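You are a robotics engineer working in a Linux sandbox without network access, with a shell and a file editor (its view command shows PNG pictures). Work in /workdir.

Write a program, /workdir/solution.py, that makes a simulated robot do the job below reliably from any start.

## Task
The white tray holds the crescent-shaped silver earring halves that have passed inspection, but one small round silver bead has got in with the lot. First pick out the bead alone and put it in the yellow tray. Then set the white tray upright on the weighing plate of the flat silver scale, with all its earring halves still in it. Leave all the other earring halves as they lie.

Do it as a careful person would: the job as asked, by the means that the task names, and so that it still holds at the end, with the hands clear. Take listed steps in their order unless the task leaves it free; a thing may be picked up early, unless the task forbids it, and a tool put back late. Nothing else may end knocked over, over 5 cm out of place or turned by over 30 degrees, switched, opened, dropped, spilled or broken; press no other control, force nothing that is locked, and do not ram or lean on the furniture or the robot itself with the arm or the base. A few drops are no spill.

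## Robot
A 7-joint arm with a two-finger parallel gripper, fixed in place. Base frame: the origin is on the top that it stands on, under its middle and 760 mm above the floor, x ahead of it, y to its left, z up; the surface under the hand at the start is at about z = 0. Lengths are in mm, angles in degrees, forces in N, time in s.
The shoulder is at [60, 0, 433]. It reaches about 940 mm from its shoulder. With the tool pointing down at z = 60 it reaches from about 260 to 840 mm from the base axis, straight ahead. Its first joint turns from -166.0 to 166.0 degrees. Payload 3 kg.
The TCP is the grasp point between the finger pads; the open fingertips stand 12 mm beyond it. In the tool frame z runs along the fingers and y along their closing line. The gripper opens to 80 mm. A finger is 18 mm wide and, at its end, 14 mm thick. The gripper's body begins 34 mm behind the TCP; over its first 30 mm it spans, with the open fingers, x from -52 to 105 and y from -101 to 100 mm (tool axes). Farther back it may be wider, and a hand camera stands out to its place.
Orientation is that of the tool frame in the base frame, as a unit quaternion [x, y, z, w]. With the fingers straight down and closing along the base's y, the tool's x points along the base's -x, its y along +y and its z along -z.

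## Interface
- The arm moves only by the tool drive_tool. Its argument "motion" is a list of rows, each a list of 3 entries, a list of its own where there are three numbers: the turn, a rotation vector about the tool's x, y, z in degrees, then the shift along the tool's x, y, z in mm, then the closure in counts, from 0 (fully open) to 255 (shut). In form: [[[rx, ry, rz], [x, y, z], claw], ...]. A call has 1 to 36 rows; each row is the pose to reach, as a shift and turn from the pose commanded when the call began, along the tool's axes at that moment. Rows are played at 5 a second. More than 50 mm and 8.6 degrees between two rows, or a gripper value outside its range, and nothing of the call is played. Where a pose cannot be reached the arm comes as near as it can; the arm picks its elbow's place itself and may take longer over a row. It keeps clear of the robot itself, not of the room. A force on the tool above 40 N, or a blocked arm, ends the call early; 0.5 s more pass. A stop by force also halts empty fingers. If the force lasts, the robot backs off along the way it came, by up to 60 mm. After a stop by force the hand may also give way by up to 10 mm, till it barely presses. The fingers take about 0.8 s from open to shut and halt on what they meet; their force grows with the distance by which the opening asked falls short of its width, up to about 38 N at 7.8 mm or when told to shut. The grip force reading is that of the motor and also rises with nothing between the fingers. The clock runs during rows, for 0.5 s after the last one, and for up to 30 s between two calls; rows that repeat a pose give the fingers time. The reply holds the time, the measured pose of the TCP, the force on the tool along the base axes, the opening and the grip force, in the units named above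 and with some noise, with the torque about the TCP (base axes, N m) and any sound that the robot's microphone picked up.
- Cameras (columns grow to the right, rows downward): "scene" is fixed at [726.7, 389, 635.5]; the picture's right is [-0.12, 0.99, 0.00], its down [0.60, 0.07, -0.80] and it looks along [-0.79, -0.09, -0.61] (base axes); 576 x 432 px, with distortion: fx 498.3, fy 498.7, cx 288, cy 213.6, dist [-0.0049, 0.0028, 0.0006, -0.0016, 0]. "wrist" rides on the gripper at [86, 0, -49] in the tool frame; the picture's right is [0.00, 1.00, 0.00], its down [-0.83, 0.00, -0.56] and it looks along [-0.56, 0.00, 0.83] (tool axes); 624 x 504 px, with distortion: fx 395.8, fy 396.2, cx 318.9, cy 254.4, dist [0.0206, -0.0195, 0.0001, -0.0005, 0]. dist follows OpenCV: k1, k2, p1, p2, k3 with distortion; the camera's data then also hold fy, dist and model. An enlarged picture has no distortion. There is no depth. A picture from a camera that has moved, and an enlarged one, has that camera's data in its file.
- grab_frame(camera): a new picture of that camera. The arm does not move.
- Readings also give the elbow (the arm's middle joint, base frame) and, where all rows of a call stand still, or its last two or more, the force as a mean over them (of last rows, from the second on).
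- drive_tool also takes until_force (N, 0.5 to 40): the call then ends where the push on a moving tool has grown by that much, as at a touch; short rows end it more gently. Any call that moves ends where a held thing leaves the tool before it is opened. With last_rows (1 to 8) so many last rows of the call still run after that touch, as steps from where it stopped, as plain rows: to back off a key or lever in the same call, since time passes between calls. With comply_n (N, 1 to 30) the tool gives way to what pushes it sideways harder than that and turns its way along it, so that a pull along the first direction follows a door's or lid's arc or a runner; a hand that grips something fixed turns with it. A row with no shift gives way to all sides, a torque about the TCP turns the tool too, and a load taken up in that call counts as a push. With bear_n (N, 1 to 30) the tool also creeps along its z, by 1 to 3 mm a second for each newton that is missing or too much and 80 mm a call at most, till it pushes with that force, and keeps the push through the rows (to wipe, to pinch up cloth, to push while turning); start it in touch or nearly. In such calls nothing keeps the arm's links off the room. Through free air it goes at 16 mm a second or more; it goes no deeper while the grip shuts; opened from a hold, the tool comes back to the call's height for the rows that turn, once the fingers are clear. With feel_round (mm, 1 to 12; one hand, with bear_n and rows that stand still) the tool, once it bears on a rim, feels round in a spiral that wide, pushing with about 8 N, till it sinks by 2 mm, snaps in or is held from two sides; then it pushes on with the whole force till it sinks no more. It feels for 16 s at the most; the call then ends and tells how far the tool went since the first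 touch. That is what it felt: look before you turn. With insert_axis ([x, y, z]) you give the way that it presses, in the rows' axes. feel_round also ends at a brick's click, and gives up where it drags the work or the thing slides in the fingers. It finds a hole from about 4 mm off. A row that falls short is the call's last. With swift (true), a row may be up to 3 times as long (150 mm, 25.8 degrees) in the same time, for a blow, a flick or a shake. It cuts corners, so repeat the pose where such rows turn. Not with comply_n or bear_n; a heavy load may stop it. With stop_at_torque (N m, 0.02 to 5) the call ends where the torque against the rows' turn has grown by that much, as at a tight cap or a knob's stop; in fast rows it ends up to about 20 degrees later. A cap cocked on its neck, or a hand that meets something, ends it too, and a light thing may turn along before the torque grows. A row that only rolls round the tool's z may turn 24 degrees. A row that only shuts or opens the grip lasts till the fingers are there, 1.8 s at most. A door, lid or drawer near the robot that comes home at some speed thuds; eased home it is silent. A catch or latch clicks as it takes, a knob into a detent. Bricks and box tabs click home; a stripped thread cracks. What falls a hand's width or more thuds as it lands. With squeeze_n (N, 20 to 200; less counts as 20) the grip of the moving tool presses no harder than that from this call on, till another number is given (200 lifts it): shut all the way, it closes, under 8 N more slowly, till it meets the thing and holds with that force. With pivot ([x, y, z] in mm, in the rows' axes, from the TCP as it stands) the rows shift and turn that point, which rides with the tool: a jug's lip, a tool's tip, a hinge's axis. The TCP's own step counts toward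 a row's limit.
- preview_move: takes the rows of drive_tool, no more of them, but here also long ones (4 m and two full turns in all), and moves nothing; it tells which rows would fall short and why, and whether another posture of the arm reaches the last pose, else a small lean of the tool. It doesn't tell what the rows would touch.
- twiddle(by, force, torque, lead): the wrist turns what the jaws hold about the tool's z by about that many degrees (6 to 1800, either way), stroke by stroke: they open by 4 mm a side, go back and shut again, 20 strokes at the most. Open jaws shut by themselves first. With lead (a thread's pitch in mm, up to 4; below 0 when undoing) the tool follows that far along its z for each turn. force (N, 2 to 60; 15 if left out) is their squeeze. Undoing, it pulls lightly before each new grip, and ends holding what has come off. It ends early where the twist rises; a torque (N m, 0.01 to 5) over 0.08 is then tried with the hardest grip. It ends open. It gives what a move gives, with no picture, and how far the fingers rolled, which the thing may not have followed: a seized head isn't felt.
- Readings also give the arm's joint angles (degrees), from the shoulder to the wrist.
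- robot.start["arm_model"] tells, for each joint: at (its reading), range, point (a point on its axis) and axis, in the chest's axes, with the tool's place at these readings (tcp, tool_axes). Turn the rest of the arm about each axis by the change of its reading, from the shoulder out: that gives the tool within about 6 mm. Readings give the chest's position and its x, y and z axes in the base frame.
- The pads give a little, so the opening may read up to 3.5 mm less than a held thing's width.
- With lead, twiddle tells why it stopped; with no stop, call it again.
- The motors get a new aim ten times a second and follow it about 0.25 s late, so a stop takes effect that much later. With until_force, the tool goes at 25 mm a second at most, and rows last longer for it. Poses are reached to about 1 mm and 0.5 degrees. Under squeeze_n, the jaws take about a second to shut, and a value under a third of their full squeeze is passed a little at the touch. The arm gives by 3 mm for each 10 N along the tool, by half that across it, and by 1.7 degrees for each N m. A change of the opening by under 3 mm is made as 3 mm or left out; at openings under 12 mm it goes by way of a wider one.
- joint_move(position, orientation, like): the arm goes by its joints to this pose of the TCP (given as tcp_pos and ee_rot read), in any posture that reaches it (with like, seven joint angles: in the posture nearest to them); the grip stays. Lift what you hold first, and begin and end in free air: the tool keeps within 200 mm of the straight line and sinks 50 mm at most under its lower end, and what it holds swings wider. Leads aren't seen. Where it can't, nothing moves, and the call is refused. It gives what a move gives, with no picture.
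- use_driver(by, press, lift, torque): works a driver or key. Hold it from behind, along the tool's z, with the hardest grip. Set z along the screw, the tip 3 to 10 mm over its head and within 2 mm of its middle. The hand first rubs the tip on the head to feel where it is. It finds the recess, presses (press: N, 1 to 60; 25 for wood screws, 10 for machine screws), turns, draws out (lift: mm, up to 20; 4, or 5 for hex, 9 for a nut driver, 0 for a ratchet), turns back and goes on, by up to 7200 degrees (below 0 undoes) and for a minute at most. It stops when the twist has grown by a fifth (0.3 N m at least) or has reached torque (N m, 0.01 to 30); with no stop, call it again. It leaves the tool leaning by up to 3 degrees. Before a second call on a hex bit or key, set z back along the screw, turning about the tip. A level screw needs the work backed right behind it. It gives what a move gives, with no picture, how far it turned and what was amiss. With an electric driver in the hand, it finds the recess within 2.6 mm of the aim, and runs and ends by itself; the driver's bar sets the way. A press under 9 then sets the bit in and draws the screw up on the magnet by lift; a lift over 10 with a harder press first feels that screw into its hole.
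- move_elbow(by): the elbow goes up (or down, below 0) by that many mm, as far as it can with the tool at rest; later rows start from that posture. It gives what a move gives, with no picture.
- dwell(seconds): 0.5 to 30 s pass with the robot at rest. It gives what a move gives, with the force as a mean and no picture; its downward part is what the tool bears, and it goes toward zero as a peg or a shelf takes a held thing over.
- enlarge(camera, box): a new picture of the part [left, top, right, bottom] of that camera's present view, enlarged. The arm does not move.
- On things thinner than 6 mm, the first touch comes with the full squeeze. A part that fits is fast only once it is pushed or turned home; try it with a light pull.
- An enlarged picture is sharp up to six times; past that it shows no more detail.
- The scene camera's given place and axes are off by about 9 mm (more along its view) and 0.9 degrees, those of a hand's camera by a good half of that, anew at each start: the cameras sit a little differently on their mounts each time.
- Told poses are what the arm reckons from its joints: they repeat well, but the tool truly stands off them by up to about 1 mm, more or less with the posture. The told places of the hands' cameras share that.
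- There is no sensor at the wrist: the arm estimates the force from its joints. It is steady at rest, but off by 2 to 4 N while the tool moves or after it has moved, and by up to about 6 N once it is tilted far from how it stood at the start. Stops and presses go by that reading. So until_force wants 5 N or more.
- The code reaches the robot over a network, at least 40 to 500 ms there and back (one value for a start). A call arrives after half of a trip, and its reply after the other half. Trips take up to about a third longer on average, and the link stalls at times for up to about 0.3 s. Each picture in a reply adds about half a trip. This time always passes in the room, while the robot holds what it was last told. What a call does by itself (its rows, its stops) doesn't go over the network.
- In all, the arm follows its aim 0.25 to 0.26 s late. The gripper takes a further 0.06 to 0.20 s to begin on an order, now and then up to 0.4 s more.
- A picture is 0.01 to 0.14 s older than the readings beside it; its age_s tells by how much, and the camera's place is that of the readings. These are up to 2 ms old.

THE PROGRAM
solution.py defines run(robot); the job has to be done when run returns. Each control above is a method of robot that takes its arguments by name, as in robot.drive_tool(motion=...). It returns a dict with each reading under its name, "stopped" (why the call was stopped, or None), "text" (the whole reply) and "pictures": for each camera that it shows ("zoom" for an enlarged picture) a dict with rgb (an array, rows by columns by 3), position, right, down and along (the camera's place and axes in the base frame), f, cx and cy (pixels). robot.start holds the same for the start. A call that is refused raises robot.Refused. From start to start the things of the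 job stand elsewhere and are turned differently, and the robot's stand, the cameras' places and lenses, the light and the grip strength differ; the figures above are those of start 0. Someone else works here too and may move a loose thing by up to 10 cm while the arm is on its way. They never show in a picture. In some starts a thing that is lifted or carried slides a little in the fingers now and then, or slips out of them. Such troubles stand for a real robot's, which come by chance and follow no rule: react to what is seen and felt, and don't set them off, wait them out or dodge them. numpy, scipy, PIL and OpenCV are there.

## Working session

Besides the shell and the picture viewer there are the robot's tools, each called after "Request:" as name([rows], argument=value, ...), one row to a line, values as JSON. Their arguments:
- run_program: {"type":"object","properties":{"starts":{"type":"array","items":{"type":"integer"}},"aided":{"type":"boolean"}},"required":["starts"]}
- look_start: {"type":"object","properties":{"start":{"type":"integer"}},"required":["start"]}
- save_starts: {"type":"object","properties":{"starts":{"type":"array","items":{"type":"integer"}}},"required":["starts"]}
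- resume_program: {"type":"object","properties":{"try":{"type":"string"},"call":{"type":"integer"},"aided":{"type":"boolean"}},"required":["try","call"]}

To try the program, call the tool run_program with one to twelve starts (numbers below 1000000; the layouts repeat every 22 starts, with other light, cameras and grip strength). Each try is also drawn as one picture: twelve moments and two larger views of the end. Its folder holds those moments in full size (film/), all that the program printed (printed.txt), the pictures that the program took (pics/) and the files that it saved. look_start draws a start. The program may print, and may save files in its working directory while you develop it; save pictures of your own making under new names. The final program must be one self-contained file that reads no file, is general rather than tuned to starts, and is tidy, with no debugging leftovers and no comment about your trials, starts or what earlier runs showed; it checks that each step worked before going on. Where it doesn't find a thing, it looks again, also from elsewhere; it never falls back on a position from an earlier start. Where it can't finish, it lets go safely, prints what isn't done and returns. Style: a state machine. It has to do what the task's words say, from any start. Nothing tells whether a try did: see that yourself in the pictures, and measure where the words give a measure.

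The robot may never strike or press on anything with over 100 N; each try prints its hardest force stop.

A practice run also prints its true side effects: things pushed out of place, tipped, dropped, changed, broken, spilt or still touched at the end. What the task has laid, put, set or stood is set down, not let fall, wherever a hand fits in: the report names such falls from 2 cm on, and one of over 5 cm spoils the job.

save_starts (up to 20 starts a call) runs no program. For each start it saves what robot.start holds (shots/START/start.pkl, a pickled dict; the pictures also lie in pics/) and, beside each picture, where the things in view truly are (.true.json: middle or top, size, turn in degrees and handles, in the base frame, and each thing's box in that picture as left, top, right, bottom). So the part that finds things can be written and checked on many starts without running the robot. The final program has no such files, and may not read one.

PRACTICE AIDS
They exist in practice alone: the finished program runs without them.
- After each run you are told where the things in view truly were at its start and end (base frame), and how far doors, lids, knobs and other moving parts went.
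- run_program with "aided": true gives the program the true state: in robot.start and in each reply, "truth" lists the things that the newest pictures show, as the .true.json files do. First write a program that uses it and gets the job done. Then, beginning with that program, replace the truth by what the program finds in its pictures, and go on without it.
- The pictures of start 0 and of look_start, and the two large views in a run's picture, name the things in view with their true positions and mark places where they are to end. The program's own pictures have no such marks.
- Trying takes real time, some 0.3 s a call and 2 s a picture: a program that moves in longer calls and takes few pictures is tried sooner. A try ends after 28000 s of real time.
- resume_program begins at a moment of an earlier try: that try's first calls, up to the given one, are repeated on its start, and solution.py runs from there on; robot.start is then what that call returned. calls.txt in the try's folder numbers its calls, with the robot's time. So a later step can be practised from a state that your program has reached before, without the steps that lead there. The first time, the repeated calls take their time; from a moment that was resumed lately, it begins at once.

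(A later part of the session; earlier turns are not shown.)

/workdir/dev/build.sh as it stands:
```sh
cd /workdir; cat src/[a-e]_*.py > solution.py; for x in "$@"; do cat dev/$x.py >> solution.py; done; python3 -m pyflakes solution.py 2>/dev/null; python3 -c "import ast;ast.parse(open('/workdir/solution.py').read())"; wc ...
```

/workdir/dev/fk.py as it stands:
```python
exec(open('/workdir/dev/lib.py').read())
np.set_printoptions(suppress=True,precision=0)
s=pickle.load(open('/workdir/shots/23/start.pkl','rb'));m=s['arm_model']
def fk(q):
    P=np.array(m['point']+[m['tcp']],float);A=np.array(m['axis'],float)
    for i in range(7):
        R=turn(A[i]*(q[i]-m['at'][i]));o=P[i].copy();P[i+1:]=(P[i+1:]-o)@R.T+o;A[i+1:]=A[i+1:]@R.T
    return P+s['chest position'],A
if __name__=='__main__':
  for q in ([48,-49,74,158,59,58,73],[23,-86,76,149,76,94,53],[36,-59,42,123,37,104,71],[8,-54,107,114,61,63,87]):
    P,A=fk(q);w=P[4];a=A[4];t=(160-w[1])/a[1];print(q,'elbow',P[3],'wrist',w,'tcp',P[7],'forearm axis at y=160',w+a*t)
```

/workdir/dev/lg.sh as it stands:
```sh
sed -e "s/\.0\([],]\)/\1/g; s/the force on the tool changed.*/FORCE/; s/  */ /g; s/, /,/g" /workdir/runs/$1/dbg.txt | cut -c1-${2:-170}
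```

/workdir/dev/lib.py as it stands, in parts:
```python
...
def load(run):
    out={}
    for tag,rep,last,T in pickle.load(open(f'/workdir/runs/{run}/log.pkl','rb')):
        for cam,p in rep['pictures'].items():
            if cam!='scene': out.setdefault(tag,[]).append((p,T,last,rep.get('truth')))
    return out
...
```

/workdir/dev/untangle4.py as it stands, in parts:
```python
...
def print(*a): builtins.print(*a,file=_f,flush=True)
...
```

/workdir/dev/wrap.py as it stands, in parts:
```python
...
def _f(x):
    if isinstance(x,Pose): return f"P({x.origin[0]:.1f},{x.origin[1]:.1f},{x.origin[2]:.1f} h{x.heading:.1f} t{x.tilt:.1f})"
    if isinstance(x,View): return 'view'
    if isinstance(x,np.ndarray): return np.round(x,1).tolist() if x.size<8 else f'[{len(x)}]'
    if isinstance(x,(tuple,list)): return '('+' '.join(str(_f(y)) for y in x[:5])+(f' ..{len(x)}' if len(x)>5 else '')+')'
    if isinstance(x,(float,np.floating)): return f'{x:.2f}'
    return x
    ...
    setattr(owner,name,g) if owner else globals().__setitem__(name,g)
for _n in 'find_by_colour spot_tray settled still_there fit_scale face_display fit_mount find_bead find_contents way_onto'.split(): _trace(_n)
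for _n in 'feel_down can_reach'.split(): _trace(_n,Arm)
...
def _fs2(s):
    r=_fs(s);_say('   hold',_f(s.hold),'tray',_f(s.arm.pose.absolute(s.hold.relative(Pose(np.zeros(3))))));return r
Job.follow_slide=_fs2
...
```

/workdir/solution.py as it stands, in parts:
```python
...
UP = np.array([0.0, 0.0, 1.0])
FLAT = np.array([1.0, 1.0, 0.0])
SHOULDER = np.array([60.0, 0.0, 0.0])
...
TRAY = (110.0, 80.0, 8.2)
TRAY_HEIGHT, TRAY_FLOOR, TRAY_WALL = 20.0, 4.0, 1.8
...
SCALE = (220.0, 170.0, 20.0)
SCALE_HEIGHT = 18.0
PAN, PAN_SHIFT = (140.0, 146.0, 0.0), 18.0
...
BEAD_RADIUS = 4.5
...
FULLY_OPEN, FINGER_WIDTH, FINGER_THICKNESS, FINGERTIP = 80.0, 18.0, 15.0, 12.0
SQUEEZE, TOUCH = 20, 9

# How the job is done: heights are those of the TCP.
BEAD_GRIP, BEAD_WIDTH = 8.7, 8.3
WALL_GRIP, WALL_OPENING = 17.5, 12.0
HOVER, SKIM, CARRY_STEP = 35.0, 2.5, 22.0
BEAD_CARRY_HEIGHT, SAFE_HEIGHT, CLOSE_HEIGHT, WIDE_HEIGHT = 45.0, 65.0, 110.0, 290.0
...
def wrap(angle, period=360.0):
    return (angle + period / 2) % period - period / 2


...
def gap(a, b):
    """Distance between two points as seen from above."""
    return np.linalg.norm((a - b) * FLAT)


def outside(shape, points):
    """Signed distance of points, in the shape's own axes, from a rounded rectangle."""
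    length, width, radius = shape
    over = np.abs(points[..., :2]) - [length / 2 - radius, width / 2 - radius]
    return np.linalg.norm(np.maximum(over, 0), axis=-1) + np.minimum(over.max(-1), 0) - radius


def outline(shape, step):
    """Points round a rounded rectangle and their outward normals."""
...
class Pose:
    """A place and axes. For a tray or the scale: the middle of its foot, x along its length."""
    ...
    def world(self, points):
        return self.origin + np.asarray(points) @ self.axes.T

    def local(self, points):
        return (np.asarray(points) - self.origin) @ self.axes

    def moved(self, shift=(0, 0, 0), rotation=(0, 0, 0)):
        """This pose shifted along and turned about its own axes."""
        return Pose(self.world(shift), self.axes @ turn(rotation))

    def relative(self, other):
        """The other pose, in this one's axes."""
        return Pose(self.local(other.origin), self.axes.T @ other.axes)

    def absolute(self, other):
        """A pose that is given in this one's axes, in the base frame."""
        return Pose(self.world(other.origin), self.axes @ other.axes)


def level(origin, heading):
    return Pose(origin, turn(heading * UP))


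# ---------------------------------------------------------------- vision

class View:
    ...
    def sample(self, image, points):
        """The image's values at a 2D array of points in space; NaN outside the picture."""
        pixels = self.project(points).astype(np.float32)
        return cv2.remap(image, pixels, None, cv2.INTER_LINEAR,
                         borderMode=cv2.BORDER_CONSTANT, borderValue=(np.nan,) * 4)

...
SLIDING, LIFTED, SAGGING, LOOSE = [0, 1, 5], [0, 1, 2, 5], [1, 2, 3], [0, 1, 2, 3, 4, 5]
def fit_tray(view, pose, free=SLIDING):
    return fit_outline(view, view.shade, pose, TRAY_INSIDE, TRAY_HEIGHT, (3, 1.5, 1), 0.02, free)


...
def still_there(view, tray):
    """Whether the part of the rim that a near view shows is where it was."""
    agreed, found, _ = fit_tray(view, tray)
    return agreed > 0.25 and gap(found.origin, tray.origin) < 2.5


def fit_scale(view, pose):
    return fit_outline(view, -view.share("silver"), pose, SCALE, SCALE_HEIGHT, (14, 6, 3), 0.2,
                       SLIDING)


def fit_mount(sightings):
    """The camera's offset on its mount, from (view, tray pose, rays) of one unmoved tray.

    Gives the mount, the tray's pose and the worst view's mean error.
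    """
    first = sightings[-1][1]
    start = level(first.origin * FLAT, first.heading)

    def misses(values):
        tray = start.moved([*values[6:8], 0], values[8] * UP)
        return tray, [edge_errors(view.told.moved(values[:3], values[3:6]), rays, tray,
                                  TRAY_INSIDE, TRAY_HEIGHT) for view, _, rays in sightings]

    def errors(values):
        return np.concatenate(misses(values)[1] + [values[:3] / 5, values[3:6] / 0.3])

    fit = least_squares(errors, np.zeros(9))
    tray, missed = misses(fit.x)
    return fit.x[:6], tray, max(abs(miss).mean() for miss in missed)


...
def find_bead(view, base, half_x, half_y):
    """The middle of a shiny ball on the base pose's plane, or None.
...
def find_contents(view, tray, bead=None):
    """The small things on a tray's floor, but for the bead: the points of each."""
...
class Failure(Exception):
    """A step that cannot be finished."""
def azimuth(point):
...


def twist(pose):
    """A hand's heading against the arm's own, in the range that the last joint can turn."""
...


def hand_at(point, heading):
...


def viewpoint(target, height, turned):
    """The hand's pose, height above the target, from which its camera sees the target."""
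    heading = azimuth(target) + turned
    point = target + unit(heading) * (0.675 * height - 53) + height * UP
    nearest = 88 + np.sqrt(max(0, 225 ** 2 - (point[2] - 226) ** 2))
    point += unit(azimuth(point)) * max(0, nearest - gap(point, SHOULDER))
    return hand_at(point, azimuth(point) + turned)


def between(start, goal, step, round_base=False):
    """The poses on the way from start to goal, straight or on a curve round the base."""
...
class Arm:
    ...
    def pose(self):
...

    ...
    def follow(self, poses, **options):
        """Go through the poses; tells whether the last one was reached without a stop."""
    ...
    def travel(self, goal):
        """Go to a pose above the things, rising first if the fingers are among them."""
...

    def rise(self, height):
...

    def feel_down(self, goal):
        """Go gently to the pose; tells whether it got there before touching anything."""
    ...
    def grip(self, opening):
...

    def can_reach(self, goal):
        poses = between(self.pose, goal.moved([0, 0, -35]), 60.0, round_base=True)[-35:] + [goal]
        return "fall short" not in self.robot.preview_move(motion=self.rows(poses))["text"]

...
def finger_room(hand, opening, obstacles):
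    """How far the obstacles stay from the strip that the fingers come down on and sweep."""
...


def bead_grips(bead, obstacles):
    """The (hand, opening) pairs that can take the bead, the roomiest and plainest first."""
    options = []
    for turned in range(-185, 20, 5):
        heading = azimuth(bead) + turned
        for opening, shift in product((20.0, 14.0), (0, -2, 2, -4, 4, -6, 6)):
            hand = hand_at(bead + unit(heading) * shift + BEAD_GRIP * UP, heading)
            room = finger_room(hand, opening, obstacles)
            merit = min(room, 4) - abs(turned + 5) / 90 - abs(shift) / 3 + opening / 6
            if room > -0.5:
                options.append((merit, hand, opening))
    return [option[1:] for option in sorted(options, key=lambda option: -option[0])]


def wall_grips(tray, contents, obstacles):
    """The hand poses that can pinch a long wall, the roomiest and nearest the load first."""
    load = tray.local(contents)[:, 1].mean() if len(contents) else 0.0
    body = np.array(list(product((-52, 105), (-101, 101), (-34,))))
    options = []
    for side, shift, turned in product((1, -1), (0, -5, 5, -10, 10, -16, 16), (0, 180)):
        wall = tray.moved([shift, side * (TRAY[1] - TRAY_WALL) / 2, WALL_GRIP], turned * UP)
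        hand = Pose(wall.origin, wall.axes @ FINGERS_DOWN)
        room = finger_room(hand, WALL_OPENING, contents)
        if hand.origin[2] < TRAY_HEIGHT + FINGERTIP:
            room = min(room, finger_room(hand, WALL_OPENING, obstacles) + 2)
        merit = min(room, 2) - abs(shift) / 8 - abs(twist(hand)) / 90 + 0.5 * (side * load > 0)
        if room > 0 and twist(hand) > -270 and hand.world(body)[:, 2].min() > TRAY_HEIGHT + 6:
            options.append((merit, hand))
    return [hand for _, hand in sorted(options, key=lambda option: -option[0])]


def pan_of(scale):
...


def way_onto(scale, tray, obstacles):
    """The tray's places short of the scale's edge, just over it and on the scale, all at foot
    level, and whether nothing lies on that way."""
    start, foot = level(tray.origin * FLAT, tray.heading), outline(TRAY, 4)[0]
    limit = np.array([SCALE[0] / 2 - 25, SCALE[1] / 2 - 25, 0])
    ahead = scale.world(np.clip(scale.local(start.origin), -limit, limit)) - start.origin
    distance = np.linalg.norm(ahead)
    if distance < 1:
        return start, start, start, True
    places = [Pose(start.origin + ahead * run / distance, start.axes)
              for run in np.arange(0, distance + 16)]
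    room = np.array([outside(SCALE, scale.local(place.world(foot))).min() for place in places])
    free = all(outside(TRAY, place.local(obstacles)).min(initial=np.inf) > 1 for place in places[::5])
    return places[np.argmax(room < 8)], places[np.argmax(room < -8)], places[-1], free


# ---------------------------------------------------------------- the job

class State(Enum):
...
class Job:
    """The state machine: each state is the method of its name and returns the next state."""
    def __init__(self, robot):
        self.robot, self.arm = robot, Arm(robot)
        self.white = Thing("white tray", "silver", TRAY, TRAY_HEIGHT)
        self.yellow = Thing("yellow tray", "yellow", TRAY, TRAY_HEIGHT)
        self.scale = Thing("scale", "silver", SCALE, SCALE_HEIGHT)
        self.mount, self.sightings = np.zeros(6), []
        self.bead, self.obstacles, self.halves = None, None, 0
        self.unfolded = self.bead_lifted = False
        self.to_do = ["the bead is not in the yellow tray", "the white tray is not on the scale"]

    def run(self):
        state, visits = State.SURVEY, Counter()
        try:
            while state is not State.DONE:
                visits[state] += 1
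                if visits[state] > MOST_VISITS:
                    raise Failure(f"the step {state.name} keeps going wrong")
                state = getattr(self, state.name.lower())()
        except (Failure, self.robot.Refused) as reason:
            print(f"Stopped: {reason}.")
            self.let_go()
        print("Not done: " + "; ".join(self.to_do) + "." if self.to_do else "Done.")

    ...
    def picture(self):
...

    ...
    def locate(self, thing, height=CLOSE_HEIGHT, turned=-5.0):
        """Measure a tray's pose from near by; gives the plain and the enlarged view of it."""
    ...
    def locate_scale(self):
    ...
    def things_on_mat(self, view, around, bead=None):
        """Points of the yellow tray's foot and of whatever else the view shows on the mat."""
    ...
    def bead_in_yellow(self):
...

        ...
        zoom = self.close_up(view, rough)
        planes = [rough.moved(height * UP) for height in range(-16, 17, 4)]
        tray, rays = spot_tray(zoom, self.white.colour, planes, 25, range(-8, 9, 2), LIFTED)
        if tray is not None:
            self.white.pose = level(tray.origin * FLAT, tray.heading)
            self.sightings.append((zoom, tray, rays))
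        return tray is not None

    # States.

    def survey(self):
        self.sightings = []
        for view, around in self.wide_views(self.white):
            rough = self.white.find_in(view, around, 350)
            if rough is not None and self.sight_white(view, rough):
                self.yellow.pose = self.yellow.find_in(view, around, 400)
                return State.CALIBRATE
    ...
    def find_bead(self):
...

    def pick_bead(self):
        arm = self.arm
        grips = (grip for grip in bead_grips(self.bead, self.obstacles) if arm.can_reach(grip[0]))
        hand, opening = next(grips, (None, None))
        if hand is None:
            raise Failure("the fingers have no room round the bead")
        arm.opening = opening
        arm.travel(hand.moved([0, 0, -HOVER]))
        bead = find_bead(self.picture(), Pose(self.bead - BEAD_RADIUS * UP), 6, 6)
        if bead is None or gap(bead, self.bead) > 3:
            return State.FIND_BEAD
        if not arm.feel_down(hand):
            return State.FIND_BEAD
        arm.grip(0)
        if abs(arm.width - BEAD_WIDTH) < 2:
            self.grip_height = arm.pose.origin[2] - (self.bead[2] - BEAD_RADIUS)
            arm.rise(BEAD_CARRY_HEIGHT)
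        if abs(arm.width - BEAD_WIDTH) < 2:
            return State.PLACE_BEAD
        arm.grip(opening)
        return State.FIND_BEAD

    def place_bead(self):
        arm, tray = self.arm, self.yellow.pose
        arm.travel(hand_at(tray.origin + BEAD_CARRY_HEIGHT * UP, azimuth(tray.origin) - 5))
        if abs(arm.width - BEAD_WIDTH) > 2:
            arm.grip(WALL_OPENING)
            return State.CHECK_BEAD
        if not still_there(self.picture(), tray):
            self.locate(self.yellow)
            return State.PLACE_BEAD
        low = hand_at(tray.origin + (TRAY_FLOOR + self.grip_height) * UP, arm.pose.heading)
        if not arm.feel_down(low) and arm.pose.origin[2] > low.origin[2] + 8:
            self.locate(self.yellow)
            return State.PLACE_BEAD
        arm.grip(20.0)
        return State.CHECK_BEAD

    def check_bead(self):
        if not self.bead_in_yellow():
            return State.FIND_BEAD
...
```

View /tmp/a.png

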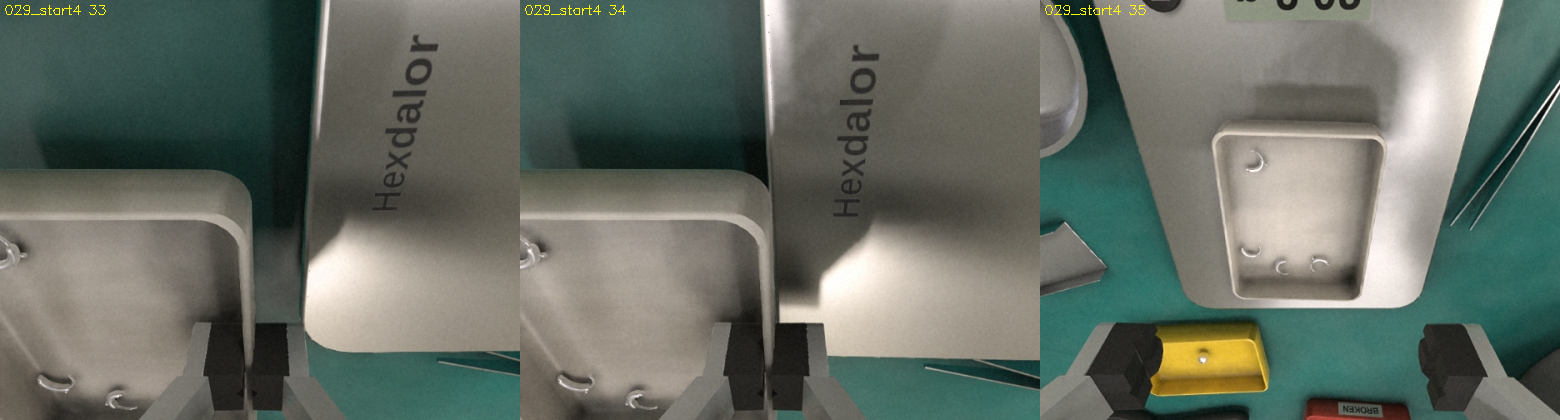

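```bash
cd /workdir && sh dev/lg.sh 029_start4 200 | head -62; cat > /tmp/ik.py <<'E'
exec(open('/workdir/dev/fk.py').read().split("if __name__")[0])
print(m['range'])
from scipy.optimize import fsolve
def planar(r,z,lean):
    def e(v):
        q=[0,v[0],0,v[1],0,v[2],0];P,A=fk(q)
        d=A[6]*np.sign(-A[6][2])
        return [P[7][0]-60-r,P[7][2]-z,np.degrees(np.arctan2(-d[0],-d[2]))-lean]
    return fsolve(e,[40,160,-20])
for z in(17,40,52):
  for lean in(0,4,8,12,16,20):
    print(z,lean,[(r,np.round(planar(r,z,lean)[1:]).tolist()) for r in(150,180,200,220,240,260)])
E
python3 /tmp/ik.py
```

```text
 0.0 pic 1 W [177,-198,10] -42.0 0 B [181,-198,9]
 0.0 find_by_colour (0.99 P(291,-308,0.0 h144.0 t0.0)) 
 0.0 find_by_colour (0.97 P(192,-192.5,0.0 h138.0 t0.0)) 
 5.4 joint 0 [243.8,-340.4,310] -76 [-57,-16,-4,157,-2,40,-164] Fz -2.4 w 80.1 
 5.4 pic 2 W [177,-198,10] -42.0 0 B [181,-198,9]
 5.4 find_by_colour (0.99 P(178.2,-198,0.0 h138.0 t0.0)) 
 5.4 pic 3 W [177,-198,10] -42.0 0 B [181,-198,9]
 5.4 spot_tray (P(179.6,-195.1,-2.2 h138.1 t0.0) [136]) 
 5.4 find_by_colour (1.00 P(277.2,-310.8,0.0 h144.0 t0.0)) 
 5.4 survey State.CALIBRATE [2.6s]
 11.1 drive 13 [146.3,-291.7,170.3] -164 [-70,1,-3,172,1,7,-91] Fz -0.5 w 80.1 
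 11.1 pic 4 W [177,-198,10] -42.0 0 B [181,-198,9]
 11.1 pic 5 W [177,-198,10] -42.0 0 B [181,-198,9]
 11.1 spot_tray (P(179.1,-201.3,-1.4 h137.9 t0.0) [135]) 
 16.7 drive 15 [201.6,-243.3,109.7] -65 [-51,19,-18,169,-39,-9,-145] Fz -0.6 w 80.1 
 16.7 pic 6 W [177,-198,10] -42.0 0 B [181,-198,9]
 16.7 pic 7 W [177,-198,10] -42.0 0 B [181,-198,9]
 16.7 spot_tray (P(180.7,-193.4,-1.8 h138.1 t0.0) [136]) 
 16.7 fit_mount ([6.9,-0.8,-2.3,-0.1,-0.5,0.1] P(176.8,-197.1,0.0 h137.8 t0.0) 0.08) 
 16.7 calibrate State.FIND_YELLOW [1.9s]
 20.5 drive 5 [287.9,-329.5,110.3] -61 [-74,24,11,151,-34,7,-149] Fz -2.4 w 80.1 
 20.5 pic 8 W [177,-198,10] -42.0 0 B [181,-198,9]
 20.5 pic 9 W [177,-198,10] -42.0 0 B [181,-198,9]
 20.5 spot_tray (P(273.1,-313.3,0.2 h142.8 t0.2) [136]) 
 20.5 settled P(273,-313.2,0.0 h142.9 t0.0) 
 20.5 find_yellow State.FIND_BEAD 
 23.4 drive 5 [201,-242,109.8] -65 [-49,20,-22,169,-44,-10,-141] Fz -1.9 w 80.1 
 23.4 pic 10 W [177,-198,10] -42.0 0 B [181,-198,9]
 23.4 pic 11 W [177,-198,10] -42.0 0 B [181,-198,9]
 23.4 spot_tray (P(176.9,-197.1,0.2 h137.7 t0.1) [136]) 
 23.4 settled P(176.8,-196.9,0.0 h137.8 t0.0) 
 23.4 find_bead [181,-196.7,8.5] 
 23.4 find_contents ([177] [152] [214] [123]) 
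 23.4 find_bead State.PICK_BEAD 
 23.4 can_reach True 
 26.9 drive 4 [180.4,-196.5,51.8] -64 [-40,40,-22,170,-28,-32,-148] Fz -1.5 w 20.0 
 26.9 pic 12 W [177,-198,10] -42.0 0 B [181,-198,9]
 26.9 find_bead [181,-196.7,8.5] 
 30.1 drive 8 [181.5,-197.7,17.6] -63 [-57,46,-1,167,-1,-33,-174] Fz -1.2 w 20.0 
 30.1 feel_down True 
 32.2 drive 3 [181.6,-197.8,17.6] -63 [-57,46,-1,167,-1,-33,-174] Fz -1.0 w 8.1 
 33.6 drive 3 [181.6,-196.5,44.7] -63 [-56,39,-2,171,-2,-30,-173] Fz -1.6 w 8.1 
 33.6 pick_bead State.PLACE_BEAD 
 35.9 drive 6 [273,-313.4,45.6] -61 [-57,35,-1,151,-6,-6,-171] Fz -0.7 w 8.1 
 35.9 pic 13 W [177,-198,10] -42.0 0 B [273,-314,37]
 35.9 still_there True 
 38.6 drive 7 [272.8,-313.2,17.4] -61 [-55,41,-2,148,-6,-9,-170] Fz -2.0 w 8.1 
 38.6 feel_down True 
 40.2 drive 3 [272.9,-313.7,17.4] -61 [-55,41,-2,148,-6,-9,-170] Fz -3.0 w 20.0 
 40.2 place_bead State.CHECK_BEAD 
 42.0 drive 5 [272.7,-313.4,65.5] -61 [-56,31,-1,153,-7,-4,-169] Fz -2.0 w 20.0 
 43.5 drive 3 [283.4,-331.9,109.7] -61 [-57,23,0,152,-2,5,-173] Fz -0.2 w 80.1 
 43.5 pic 14 W [177,-198,10] -42.0 0 B [272,-314,9]
 43.5 pic 15 W [177,-198,10] -42.0 0 B [272,-314,9]
 43.5 spot_tray (P(273.1,-313.3,-0.1 h142.8 t0.2) [136]) 
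 43.5 settled P(273.1,-313.4,0.0 h142.9 t0.0) 
 43.5 find_bead [272.4,-312.8,8.5] 
 43.5 check_bead State.FIND_SCALE 
 43.5 pic 16 W [177,-198,10] -42.0 0 B [272,-314,9]
 43.5 find_by_colour (0.96 P(291,-308,0.0 h144.0 t0.0)) 
 43.5 find_by_colour (0.98 P(98.5,-385,0.0 h48.0 t0.0)) 
 49.8 drive 12 [73.7,-539.8,310.1] -103 [-75,8,-13,128,3,44,-167] Fz -1.9 w 80.1 
[[-164.0, 164.0], [-99.0, 99.0], [-164.0, 164.0], [6.0, 174.0], [-164.0, 164.0], [-33.0, 179.0], [-209.0, 119.0]]
17 0 [(150, [173.0, -52.0]), (180, [171.0, -45.0]), (200, [170.0, -40.0]), (220, [168.0, -36.0]), (240, [166.0, -32.0]), (260, [164.0, -28.0])]
17 4 [(150, [173.0, -44.0]), (180, [171.0, -37.0]), (200, [169.0, -32.0]), (220, [167.0, -28.0]), (240, [165.0, -24.0]), (260, [163.0, -21.0])]
17 8 [(150, [173.0, -36.0]), (180, [170.0, -29.0]), (200, [168.0, -25.0]), (220, [166.0, -21.0]), (240, [164.0, -17.0]), (260, [162.0, -14.0])]
17 12 [(150, [172.0, -28.0]), (180, [169.0, -21.0]), (200, [167.0, -17.0]), (220, [165.0, -13.0]), (240, [163.0, -10.0]), (260, [160.0, -7.0])]
17 16 [(150, [171.0, -20.0]), (180, [168.0, -14.0]), (200, [166.0, -10.0]), (220, [163.0, -6.0]), (240, [161.0, -3.0]), (260, [158.0, 0.0])]
17 20 [(150, [170.0, -12.0]), (180, [167.0, -7.0]), (200, [164.0, -3.0]), (220, [162.0, 0.0]), (240, [159.0, 4.0]), (260, [156.0, 7.0])]
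40 0 [(150, [177.0, -50.0]), (180, [175.0, -42.0]), (200, [173.0, -37.0]), (220, [171.0, -33.0]), (240, [169.0, -29.0]), (260, [167.0, -25.0])]
40 4 [(150, [177.0, -41.0]), (180, [175.0, -34.0]), (200, [173.0, -29.0]), (220, [171.0, -25.0]), (240, [168.0, -21.0]), (260, [166.0, -18.0])]
40 8 [(150, [177.0, -33.0]), (180, [174.0, -26.0]), (200, [172.0, -21.0]), (220, [169.0, -18.0]), (240, [167.0, -14.0]), (260, [164.0, -11.0])]
40 12 [(150, [176.0, -24.0]), (180, [173.0, -18.0]), (200, [170.0, -14.0]), (220, [168.0, -10.0]), (240, [165.0, -7.0]), (260, [163.0, -4.0])]
40 16 [(150, [175.0, -17.0]), (180, [171.0, -10.0]), (200, [169.0, -7.0]), (220, [166.0, -3.0]), (240, [164.0, -0.0]), (260, [161.0, 3.0])]
40 20 [(150, [173.0, -9.0]), (180, [170.0, -3.0]), (200, [167.0, 0.0]), (220, [164.0, 3.0]), (240, [161.0, 7.0]), (260, [159.0, 9.0])]
52 0 [(150, [179.0, -48.0]), (180, [177.0, -40.0]), (200, [175.0, -36.0]), (220, [173.0, -31.0]), (240, [171.0, -27.0]), (260, [168.0, -23.0])]
52 4 [(150, [179.0, -39.0]), (180, [176.0, -32.0]), (200, [174.0, -27.0]), (220, [172.0, -23.0]), (240, [170.0, -20.0]), (260, [167.0, -16.0])]
52 8 [(150, [178.0, -31.0]), (180, [175.0, -24.0]), (200, [173.0, -19.0]), (220, [171.0, -16.0]), (240, [168.0, -12.0]), (260, [166.0, -9.0])]
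52 12 [(150, [177.0, -22.0]), (180, [174.0, -16.0]), (200, [172.0, -12.0]), (220, [169.0, -8.0]), (240, [167.0, -5.0]), (260, [164.0, -2.0])]
52 16 [(150, [176.0, -14.0]), (180, [173.0, -8.0]), (200, [170.0, -5.0]), (220, [168.0, -1.0]), (240, [165.0, 2.0]), (260, [162.0, 5.0])]
52 20 [(150, [175.0, -7.0]), (180, [171.0, -1.0]), (200, [168.0, 2.0]), (220, [166.0, 5.0]), (240, [163.0, 8.0]), (260, [160.0, 11.0])]
```

```bash
cd /workdir && cp -r src src_v1 && python3 - <<'E'
import re
def sub(path, old, new, count=1):
    s=open(path).read()
    assert s.count(old)>=1, (path, old)
    assert count!=1 or s.count(old)==1, (path, old, s.count(old))
    open(path,'w').write(s.replace(old,new))
A,B,C,D,E=[f'src/{n}.py' for n in 'a_geometry b_vision c_things d_arm e_job'.split()]
sub(A,'''        return Pose(self.world(other.origin), self.axes @ other.axes)
''','''        return Pose(self.world(other.origin), self.axes @ other.axes)

    def inverse(self):
        return Pose(-self.origin @ self.axes, self.axes.T)

    def raised(self, height):
        return Pose(self.origin + height * UP, self.axes)
''')
sub(A,'''SQUEEZE, TOUCH = 20, 9
''','''SQUEEZE, TOUCH = 20, 9
NEAR_REACH, REACH_PER_LEAN, MOST_LEAN = 258.0, 10.0, 8.0
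''')
sub(B,'''def fit_mount(sightings):''','''def scale_still_there(view, scale):
    """Whether the part of the scale's edge that the view takes in is where it was."""
    edge = scale.world(outline(SCALE, 5)[0] + SCALE_HEIGHT * UP)
    in_view = np.isfinite(view.sample(view.shade, edge[None])).mean()
    agreed, found, _ = fit_scale(view, scale)
    return in_view < 0.2 or (agreed > 0.3 * in_view and gap(found.origin, scale.origin) < 8)


def fit_mount(sightings):''')
sub(D,'''def viewpoint(''','''def leaned(hand):
    """The hand, leaned about its fingertips as far as it must to get this near the base, or None."""
    need = (NEAR_REACH - gap(hand.origin, SHOULDER)) / REACH_PER_LEAN
    outward = np.cos(np.radians(twist(hand)))
    if need <= 0:
        return hand
    if need > MOST_LEAN * abs(outward):
        return None
    lean = need / outward
    corner = FINGER_WIDTH / 2 * np.sin(np.radians(abs(lean)))
    return hand.moved(FINGERTIP * UP, [0, -lean, 0]).moved(-(FINGERTIP + corner) * UP)


def viewpoint(''')
sub(D,'''    def can_reach(self, goal):
        poses = between(self.pose, goal.moved([0, 0, -35]), 60.0, round_base=True)[-35:] + [goal]
''','''    def hover(self, goal, opening):
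        """Go to stand over the pose with the fingers this far apart; tells whether it does."""
        self.opening = opening
        arrived = self.travel(goal.moved(-HOVER * UP))
        if abs(self.width - opening) > 3:
            self.grip(opening)
        return arrived

    def can_reach(self, goal):
        poses = between(self.pose, goal.moved(-HOVER * UP), 60.0, round_base=True)[-35:] + [goal]
''')
sub(E,'''            if room > -0.5:
                options.append((merit, hand, opening))''','''            if room > -0.5 and leaned(hand):
                options.append((merit, leaned(hand), opening))''')
sub(E,'''    """The hand poses that can pinch a long wall, the roomiest and nearest the load first."""''',
'''    """The (hand, opening) pairs that can pinch a long wall, the roomiest and best poised first."""''')
sub(E,'''        if room > 0 and twist(hand) > -270 and hand.world(body)[:, 2].min() > TRAY_HEIGHT + 6:
            options.append((merit, hand))
    return [hand for _, hand in sorted(options, key=lambda option: -option[0])]
''','''        hand = leaned(hand)
        if room > 0 and hand and hand.world(body)[:, 2].min() > TRAY_HEIGHT + 6:
            options.append((merit, hand, WALL_OPENING))
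    return [option[1:] for option in sorted(options, key=lambda option: -option[0])]
''')
s=open(E).read()
a=s.index('def way_onto');b=s.index('# ---------------------------------------------------------------- the job')
s=s[:a]+'''def way_onto(scale, tray, hand, obstacles):
    """The held tray's places short of the scale's edge, just over it and on the scale, all at
    foot level, and whether nothing lies on that way."""
    start, foot = level(tray.origin * FLAT, tray.heading), outline(TRAY, 4)[0]
    fingers = hand.world(outline((FINGER_WIDTH, 2 * FINGER_THICKNESS + TRAY_WALL, 0.0), 4)[0])
    swept = np.vstack([foot, start.local(fingers)])
    limit = np.array([SCALE[0] / 2 - 25, SCALE[1] / 2 - 25, 0])
    ahead = scale.world(np.clip(scale.local(start.origin), -limit, limit)) - start.origin
    distance = np.linalg.norm(ahead)
    if distance < 1:
        return start, start, start, True
    shifts = [ahead * run / distance for run in np.arange(0, distance + 16)]
    places = [Pose(start.origin + shift, start.axes) for shift in shifts]

    def first_within(points, room):
        return next((place for place in places
                     if outside(SCALE, scale.local(place.world(points))).min() < room), places[-1])

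    free = all(outside(TRAY, place.local(obstacles)).min() > 1
               and finger_room(hand, TRAY_WALL, obstacles - shift) > -1
               for place, shift in zip(places[::5], shifts[::5]))
    return first_within(swept, 8), first_within(foot, -8), places[-1], free


'''+s[b:]
s=s.replace('''        self.bead, self.obstacles, self.halves = None, None, 0
        self.unfolded = self.bead_lifted = False
        self.to_do = ["the bead is not in the yellow tray", "the white tray is not on the scale"]
''','''        self.bead, self.bead_drop, self.halves = None, BEAD_GRIP + BEAD_RADIUS, 0
        self.load = self.sight_error = None
        self.obstacles, self.blocked, self.unfolded = None, [], False
        self.to_do = {State.CHECK_BEAD: "the bead is not in the yellow tray",
                      State.CHECK_TRAY: "the white tray is not on the scale"}
''')
s=s.replace('''"; ".join(self.to_do) + "."''','''"; ".join(self.to_do.values()) + "."''')
a=s.index('    # States.')
s=s[:a]+'''    # Holding.

    def first_reachable(self, grips, lack):
        """The first grip that the arm can get to, but for those on which it was held up before."""
        for hand, opening in grips:
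            tried = any(gap(hand.origin, other.origin) < 3
                        and abs(wrap(hand.heading - other.heading)) < 20 for other in self.blocked)
            if not tried and self.arm.can_reach(hand):
                return hand, opening
        raise Failure(lack)

    def holds_bead(self):
        return abs(self.arm.width - BEAD_WIDTH) < 2

    def holds_wall(self):
        return 0.8 < self.arm.width < 4.5

    def sight_load(self):
        """The held tray's pose in the hand's axes as the camera shows it, or None."""
        view, expected = self.picture(), self.arm.pose.absolute(self.load)
        agreed, tray, _ = max((fit_tray(view, expected.raised(-sunk), SAGGING)
                               for sunk in range(0, 13, 3)), key=lambda fit: fit[0])
        return self.arm.pose.relative(tray) if agreed > 0.12 else None

    def follow_slide(self):
        """Measure how the tray now sits in the fingers; tells whether that grip will do."""
        seen = self.sight_load()
        if seen is None:
            return False
        self.load = seen.absolute(self.sight_error)
        return (self.arm.pose.absolute(self.load).tilt < 12
                and self.load.inverse().origin[2] < TRAY_HEIGHT + FINGERTIP - 4)

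    def carry(self, places):
        """Take the held tray through these places; tells whether it is still held."""
        poses = [self.arm.pose]
        for place in places:
            poses += between(poses[-1], place.absolute(self.load.inverse()), CARRY_STEP)
        return self.arm.follow(poses[1:]) and self.holds_wall()

'''+s[a:]
a=s.index('    def pick_bead(self):')
s=s[:a]+'''    def pick_bead(self):
        arm = self.arm
        hand, opening = self.first_reachable(bead_grips(self.bead, self.obstacles),
                                             "the fingers have no room round the bead")
        if arm.hover(hand, opening):
            bead = find_bead(self.picture(), Pose(self.bead - BEAD_RADIUS * UP), 6, 6)
            if bead is None or gap(bead, self.bead) > 3:
                return State.FIND_BEAD
            if arm.feel_down(hand):
                arm.grip(0)
        if self.holds_bead():
            self.bead_drop = arm.pose.origin[2] - (self.bead[2] - BEAD_RADIUS)
            arm.rise(BEAD_CARRY_HEIGHT)
        else:
            self.blocked.append(hand)
        if self.holds_bead():
            return State.PLACE_BEAD
        arm.grip(opening)
        return State.FIND_BEAD

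    def place_bead(self):
        arm, tray = self.arm, self.yellow.pose
        arrived = arm.travel(hand_at(tray.origin + BEAD_CARRY_HEIGHT * UP, azimuth(tray.origin) - 5))
        if not self.holds_bead():
            arm.grip(WALL_OPENING)
            return State.CHECK_BEAD
        low = hand_at(tray.origin + (TRAY_FLOOR + self.bead_drop) * UP, arm.pose.heading)
        if arrived and still_there(self.picture(), tray):
            if arm.feel_down(low) or arm.pose.origin[2] < low.origin[2] + 8:
                arm.grip(20.0)
                return State.CHECK_BEAD
        self.locate(self.yellow)
        return State.PLACE_BEAD

    def check_bead(self):
        if not self.bead_in_yellow():
            return State.FIND_BEAD
        del self.to_do[State.CHECK_BEAD]
        return State.FIND_SCALE

    def find_scale(self):
        self.locate_scale()
        return State.GRIP_TRAY

    def grip_tray(self):
        arm = self.arm
        view, zoom = self.locate(self.white)
        if not scale_still_there(view, self.scale.pose):
            return State.FIND_SCALE
        tray = self.white.pose
        contents = np.vstack(find_contents(zoom, tray) + [np.empty((0, 3))])
        self.obstacles = self.things_on_mat(view, tray.origin)
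        around = np.vstack([self.obstacles, self.scale.pose.world(outline(SCALE, 2)[0])])
        hand, opening = self.first_reachable(wall_grips(tray, contents, around),
                                             "the fingers have no room at the white tray's walls")
        if arm.hover(hand, opening):
            if not still_there(self.picture(), tray):
                return State.GRIP_TRAY
            if arm.feel_down(hand):
                arm.grip(0)
        if not self.holds_wall():
            self.blocked.append(hand)
            arm.grip(opening)
            return State.GRIP_TRAY
        self.load = arm.pose.relative(tray)
        self.sight_error = (self.sight_load() or self.load).relative(self.load)
        return State.CARRY_TRAY

    def carry_tray(self):
        """Carry the tray close above the mat and the scale, so that it never has far to fall."""
        arm, tray, pan = self.arm, self.white.pose, pan_of(self.scale.pose)
        quarters = (pan.moved(rotation=90 * quarter * UP) for quarter in range(4))
        goal = min(quarters, key=lambda place: abs(twist(place.absolute(self.load.inverse())) + 45))
        short, over, onto, free = way_onto(self.scale.pose, tray, arm.pose, self.obstacles)
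        high = SCALE_HEIGHT + SKIM + 1.5 if free else TRAY_HEIGHT + 10
        if free and tray.origin[2] < 1:
            first = [tray.raised(SKIM)] * 2 + [short.raised(SKIM)] * 2
        else:
            first = [tray.raised(SKIM), level(tray.origin * FLAT + high * UP, tray.heading)]
        arrived = (self.carry(first + [short.raised(high)]) and self.follow_slide()
                   and self.carry([short.raised(high)] * 2 + [over.raised(high)])
                   and self.follow_slide()
                   and self.carry([onto.raised(high), goal.raised(SKIM)]))
        now = arm.pose.absolute(self.load)
        if self.holds_wall():
            support = SCALE_HEIGHT if arrived else 0.0
            arm.feel_down(arm.pose.raised(support - 0.7 - now.origin[2]))
        arm.grip(WALL_OPENING + 2)
        self.white.pose = goal if arrived else level(now.origin * FLAT, now.heading)
        return State.CHECK_TRAY

    def check_tray(self):
        _, zoom = self.locate(self.white, turned=-45.0)
        tray = self.white.pose
        halves = len(find_contents(zoom, tray))
        self.locate_scale()
        foot = pan_of(self.scale.pose).local(tray.world(outline(TRAY, 10)[0]))
        if outside(PAN, foot).max() > -3 or abs(foot[:, 2]).max() > 1:
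            return State.GRIP_TRAY
        del self.to_do[State.CHECK_TRAY]
        if halves < self.halves:
            self.to_do[State.DONE] = f"only {halves} of {self.halves} earring halves show in the tray"
        return State.DONE


def run(robot):
    Job(robot).run()
'''
open(E,'w').write(s)
w=open('dev/wrap.py').read()
w=w.replace("_f(s.hold),'tray',_f(s.arm.pose.absolute(s.hold.relative(Pose(np.zeros(3)))))","_f(s.load.inverse()),'tray',_f(s.arm.pose.absolute(s.load))").replace("settled still_there","settled still_there scale_still_there")
open('dev/wrap.py','w').write(w)
E
sh dev/build.sh wrap; python3 - <<'E'
exec(open('/workdir/solution.py').read().split('# ---- development')[0])
h=hand_at(np.array([203,-168,17.5]),-42);l=leaned(h);print(l.origin,l.axes[:,2],l.tilt,l.heading)
h=hand_at(np.array([203,-168,17.5]),138);l=leaned(h);print(l.origin,l.axes[:,2],l.tilt,l.heading)
import json,glob
n=0
for f in glob.glob('/workdir/shots/*/pics/*scene.true.json'):
    T=json.load(open(f));T=T if isinstance(T,list) else T.get('things')
    Y=[t for t in T if t['name']=='bent parts tray']
    if not Y: continue
    p=level(np.array(Y[0]['centre']),Y[0]['yaw'])
    for t in T:
        c=t.get('centre') or t.get('top')
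        if t is not Y[0] and c and outside(TRAY,p.local(np.array(c,float)))<0: print(f,t['name'])
    n+=1
print(n)
E
```

```text
1105 solution.py
[ 203.61546275 -168.55416515   18.06467571] [-0.04887751  0.04400951 -0.99783473] 3.771133372895855 -42.0
[ 203.61546275 -168.55416515   18.06467571] [-0.04887751  0.04400951 -0.99783473] 3.771133372895855 138.0
60
```

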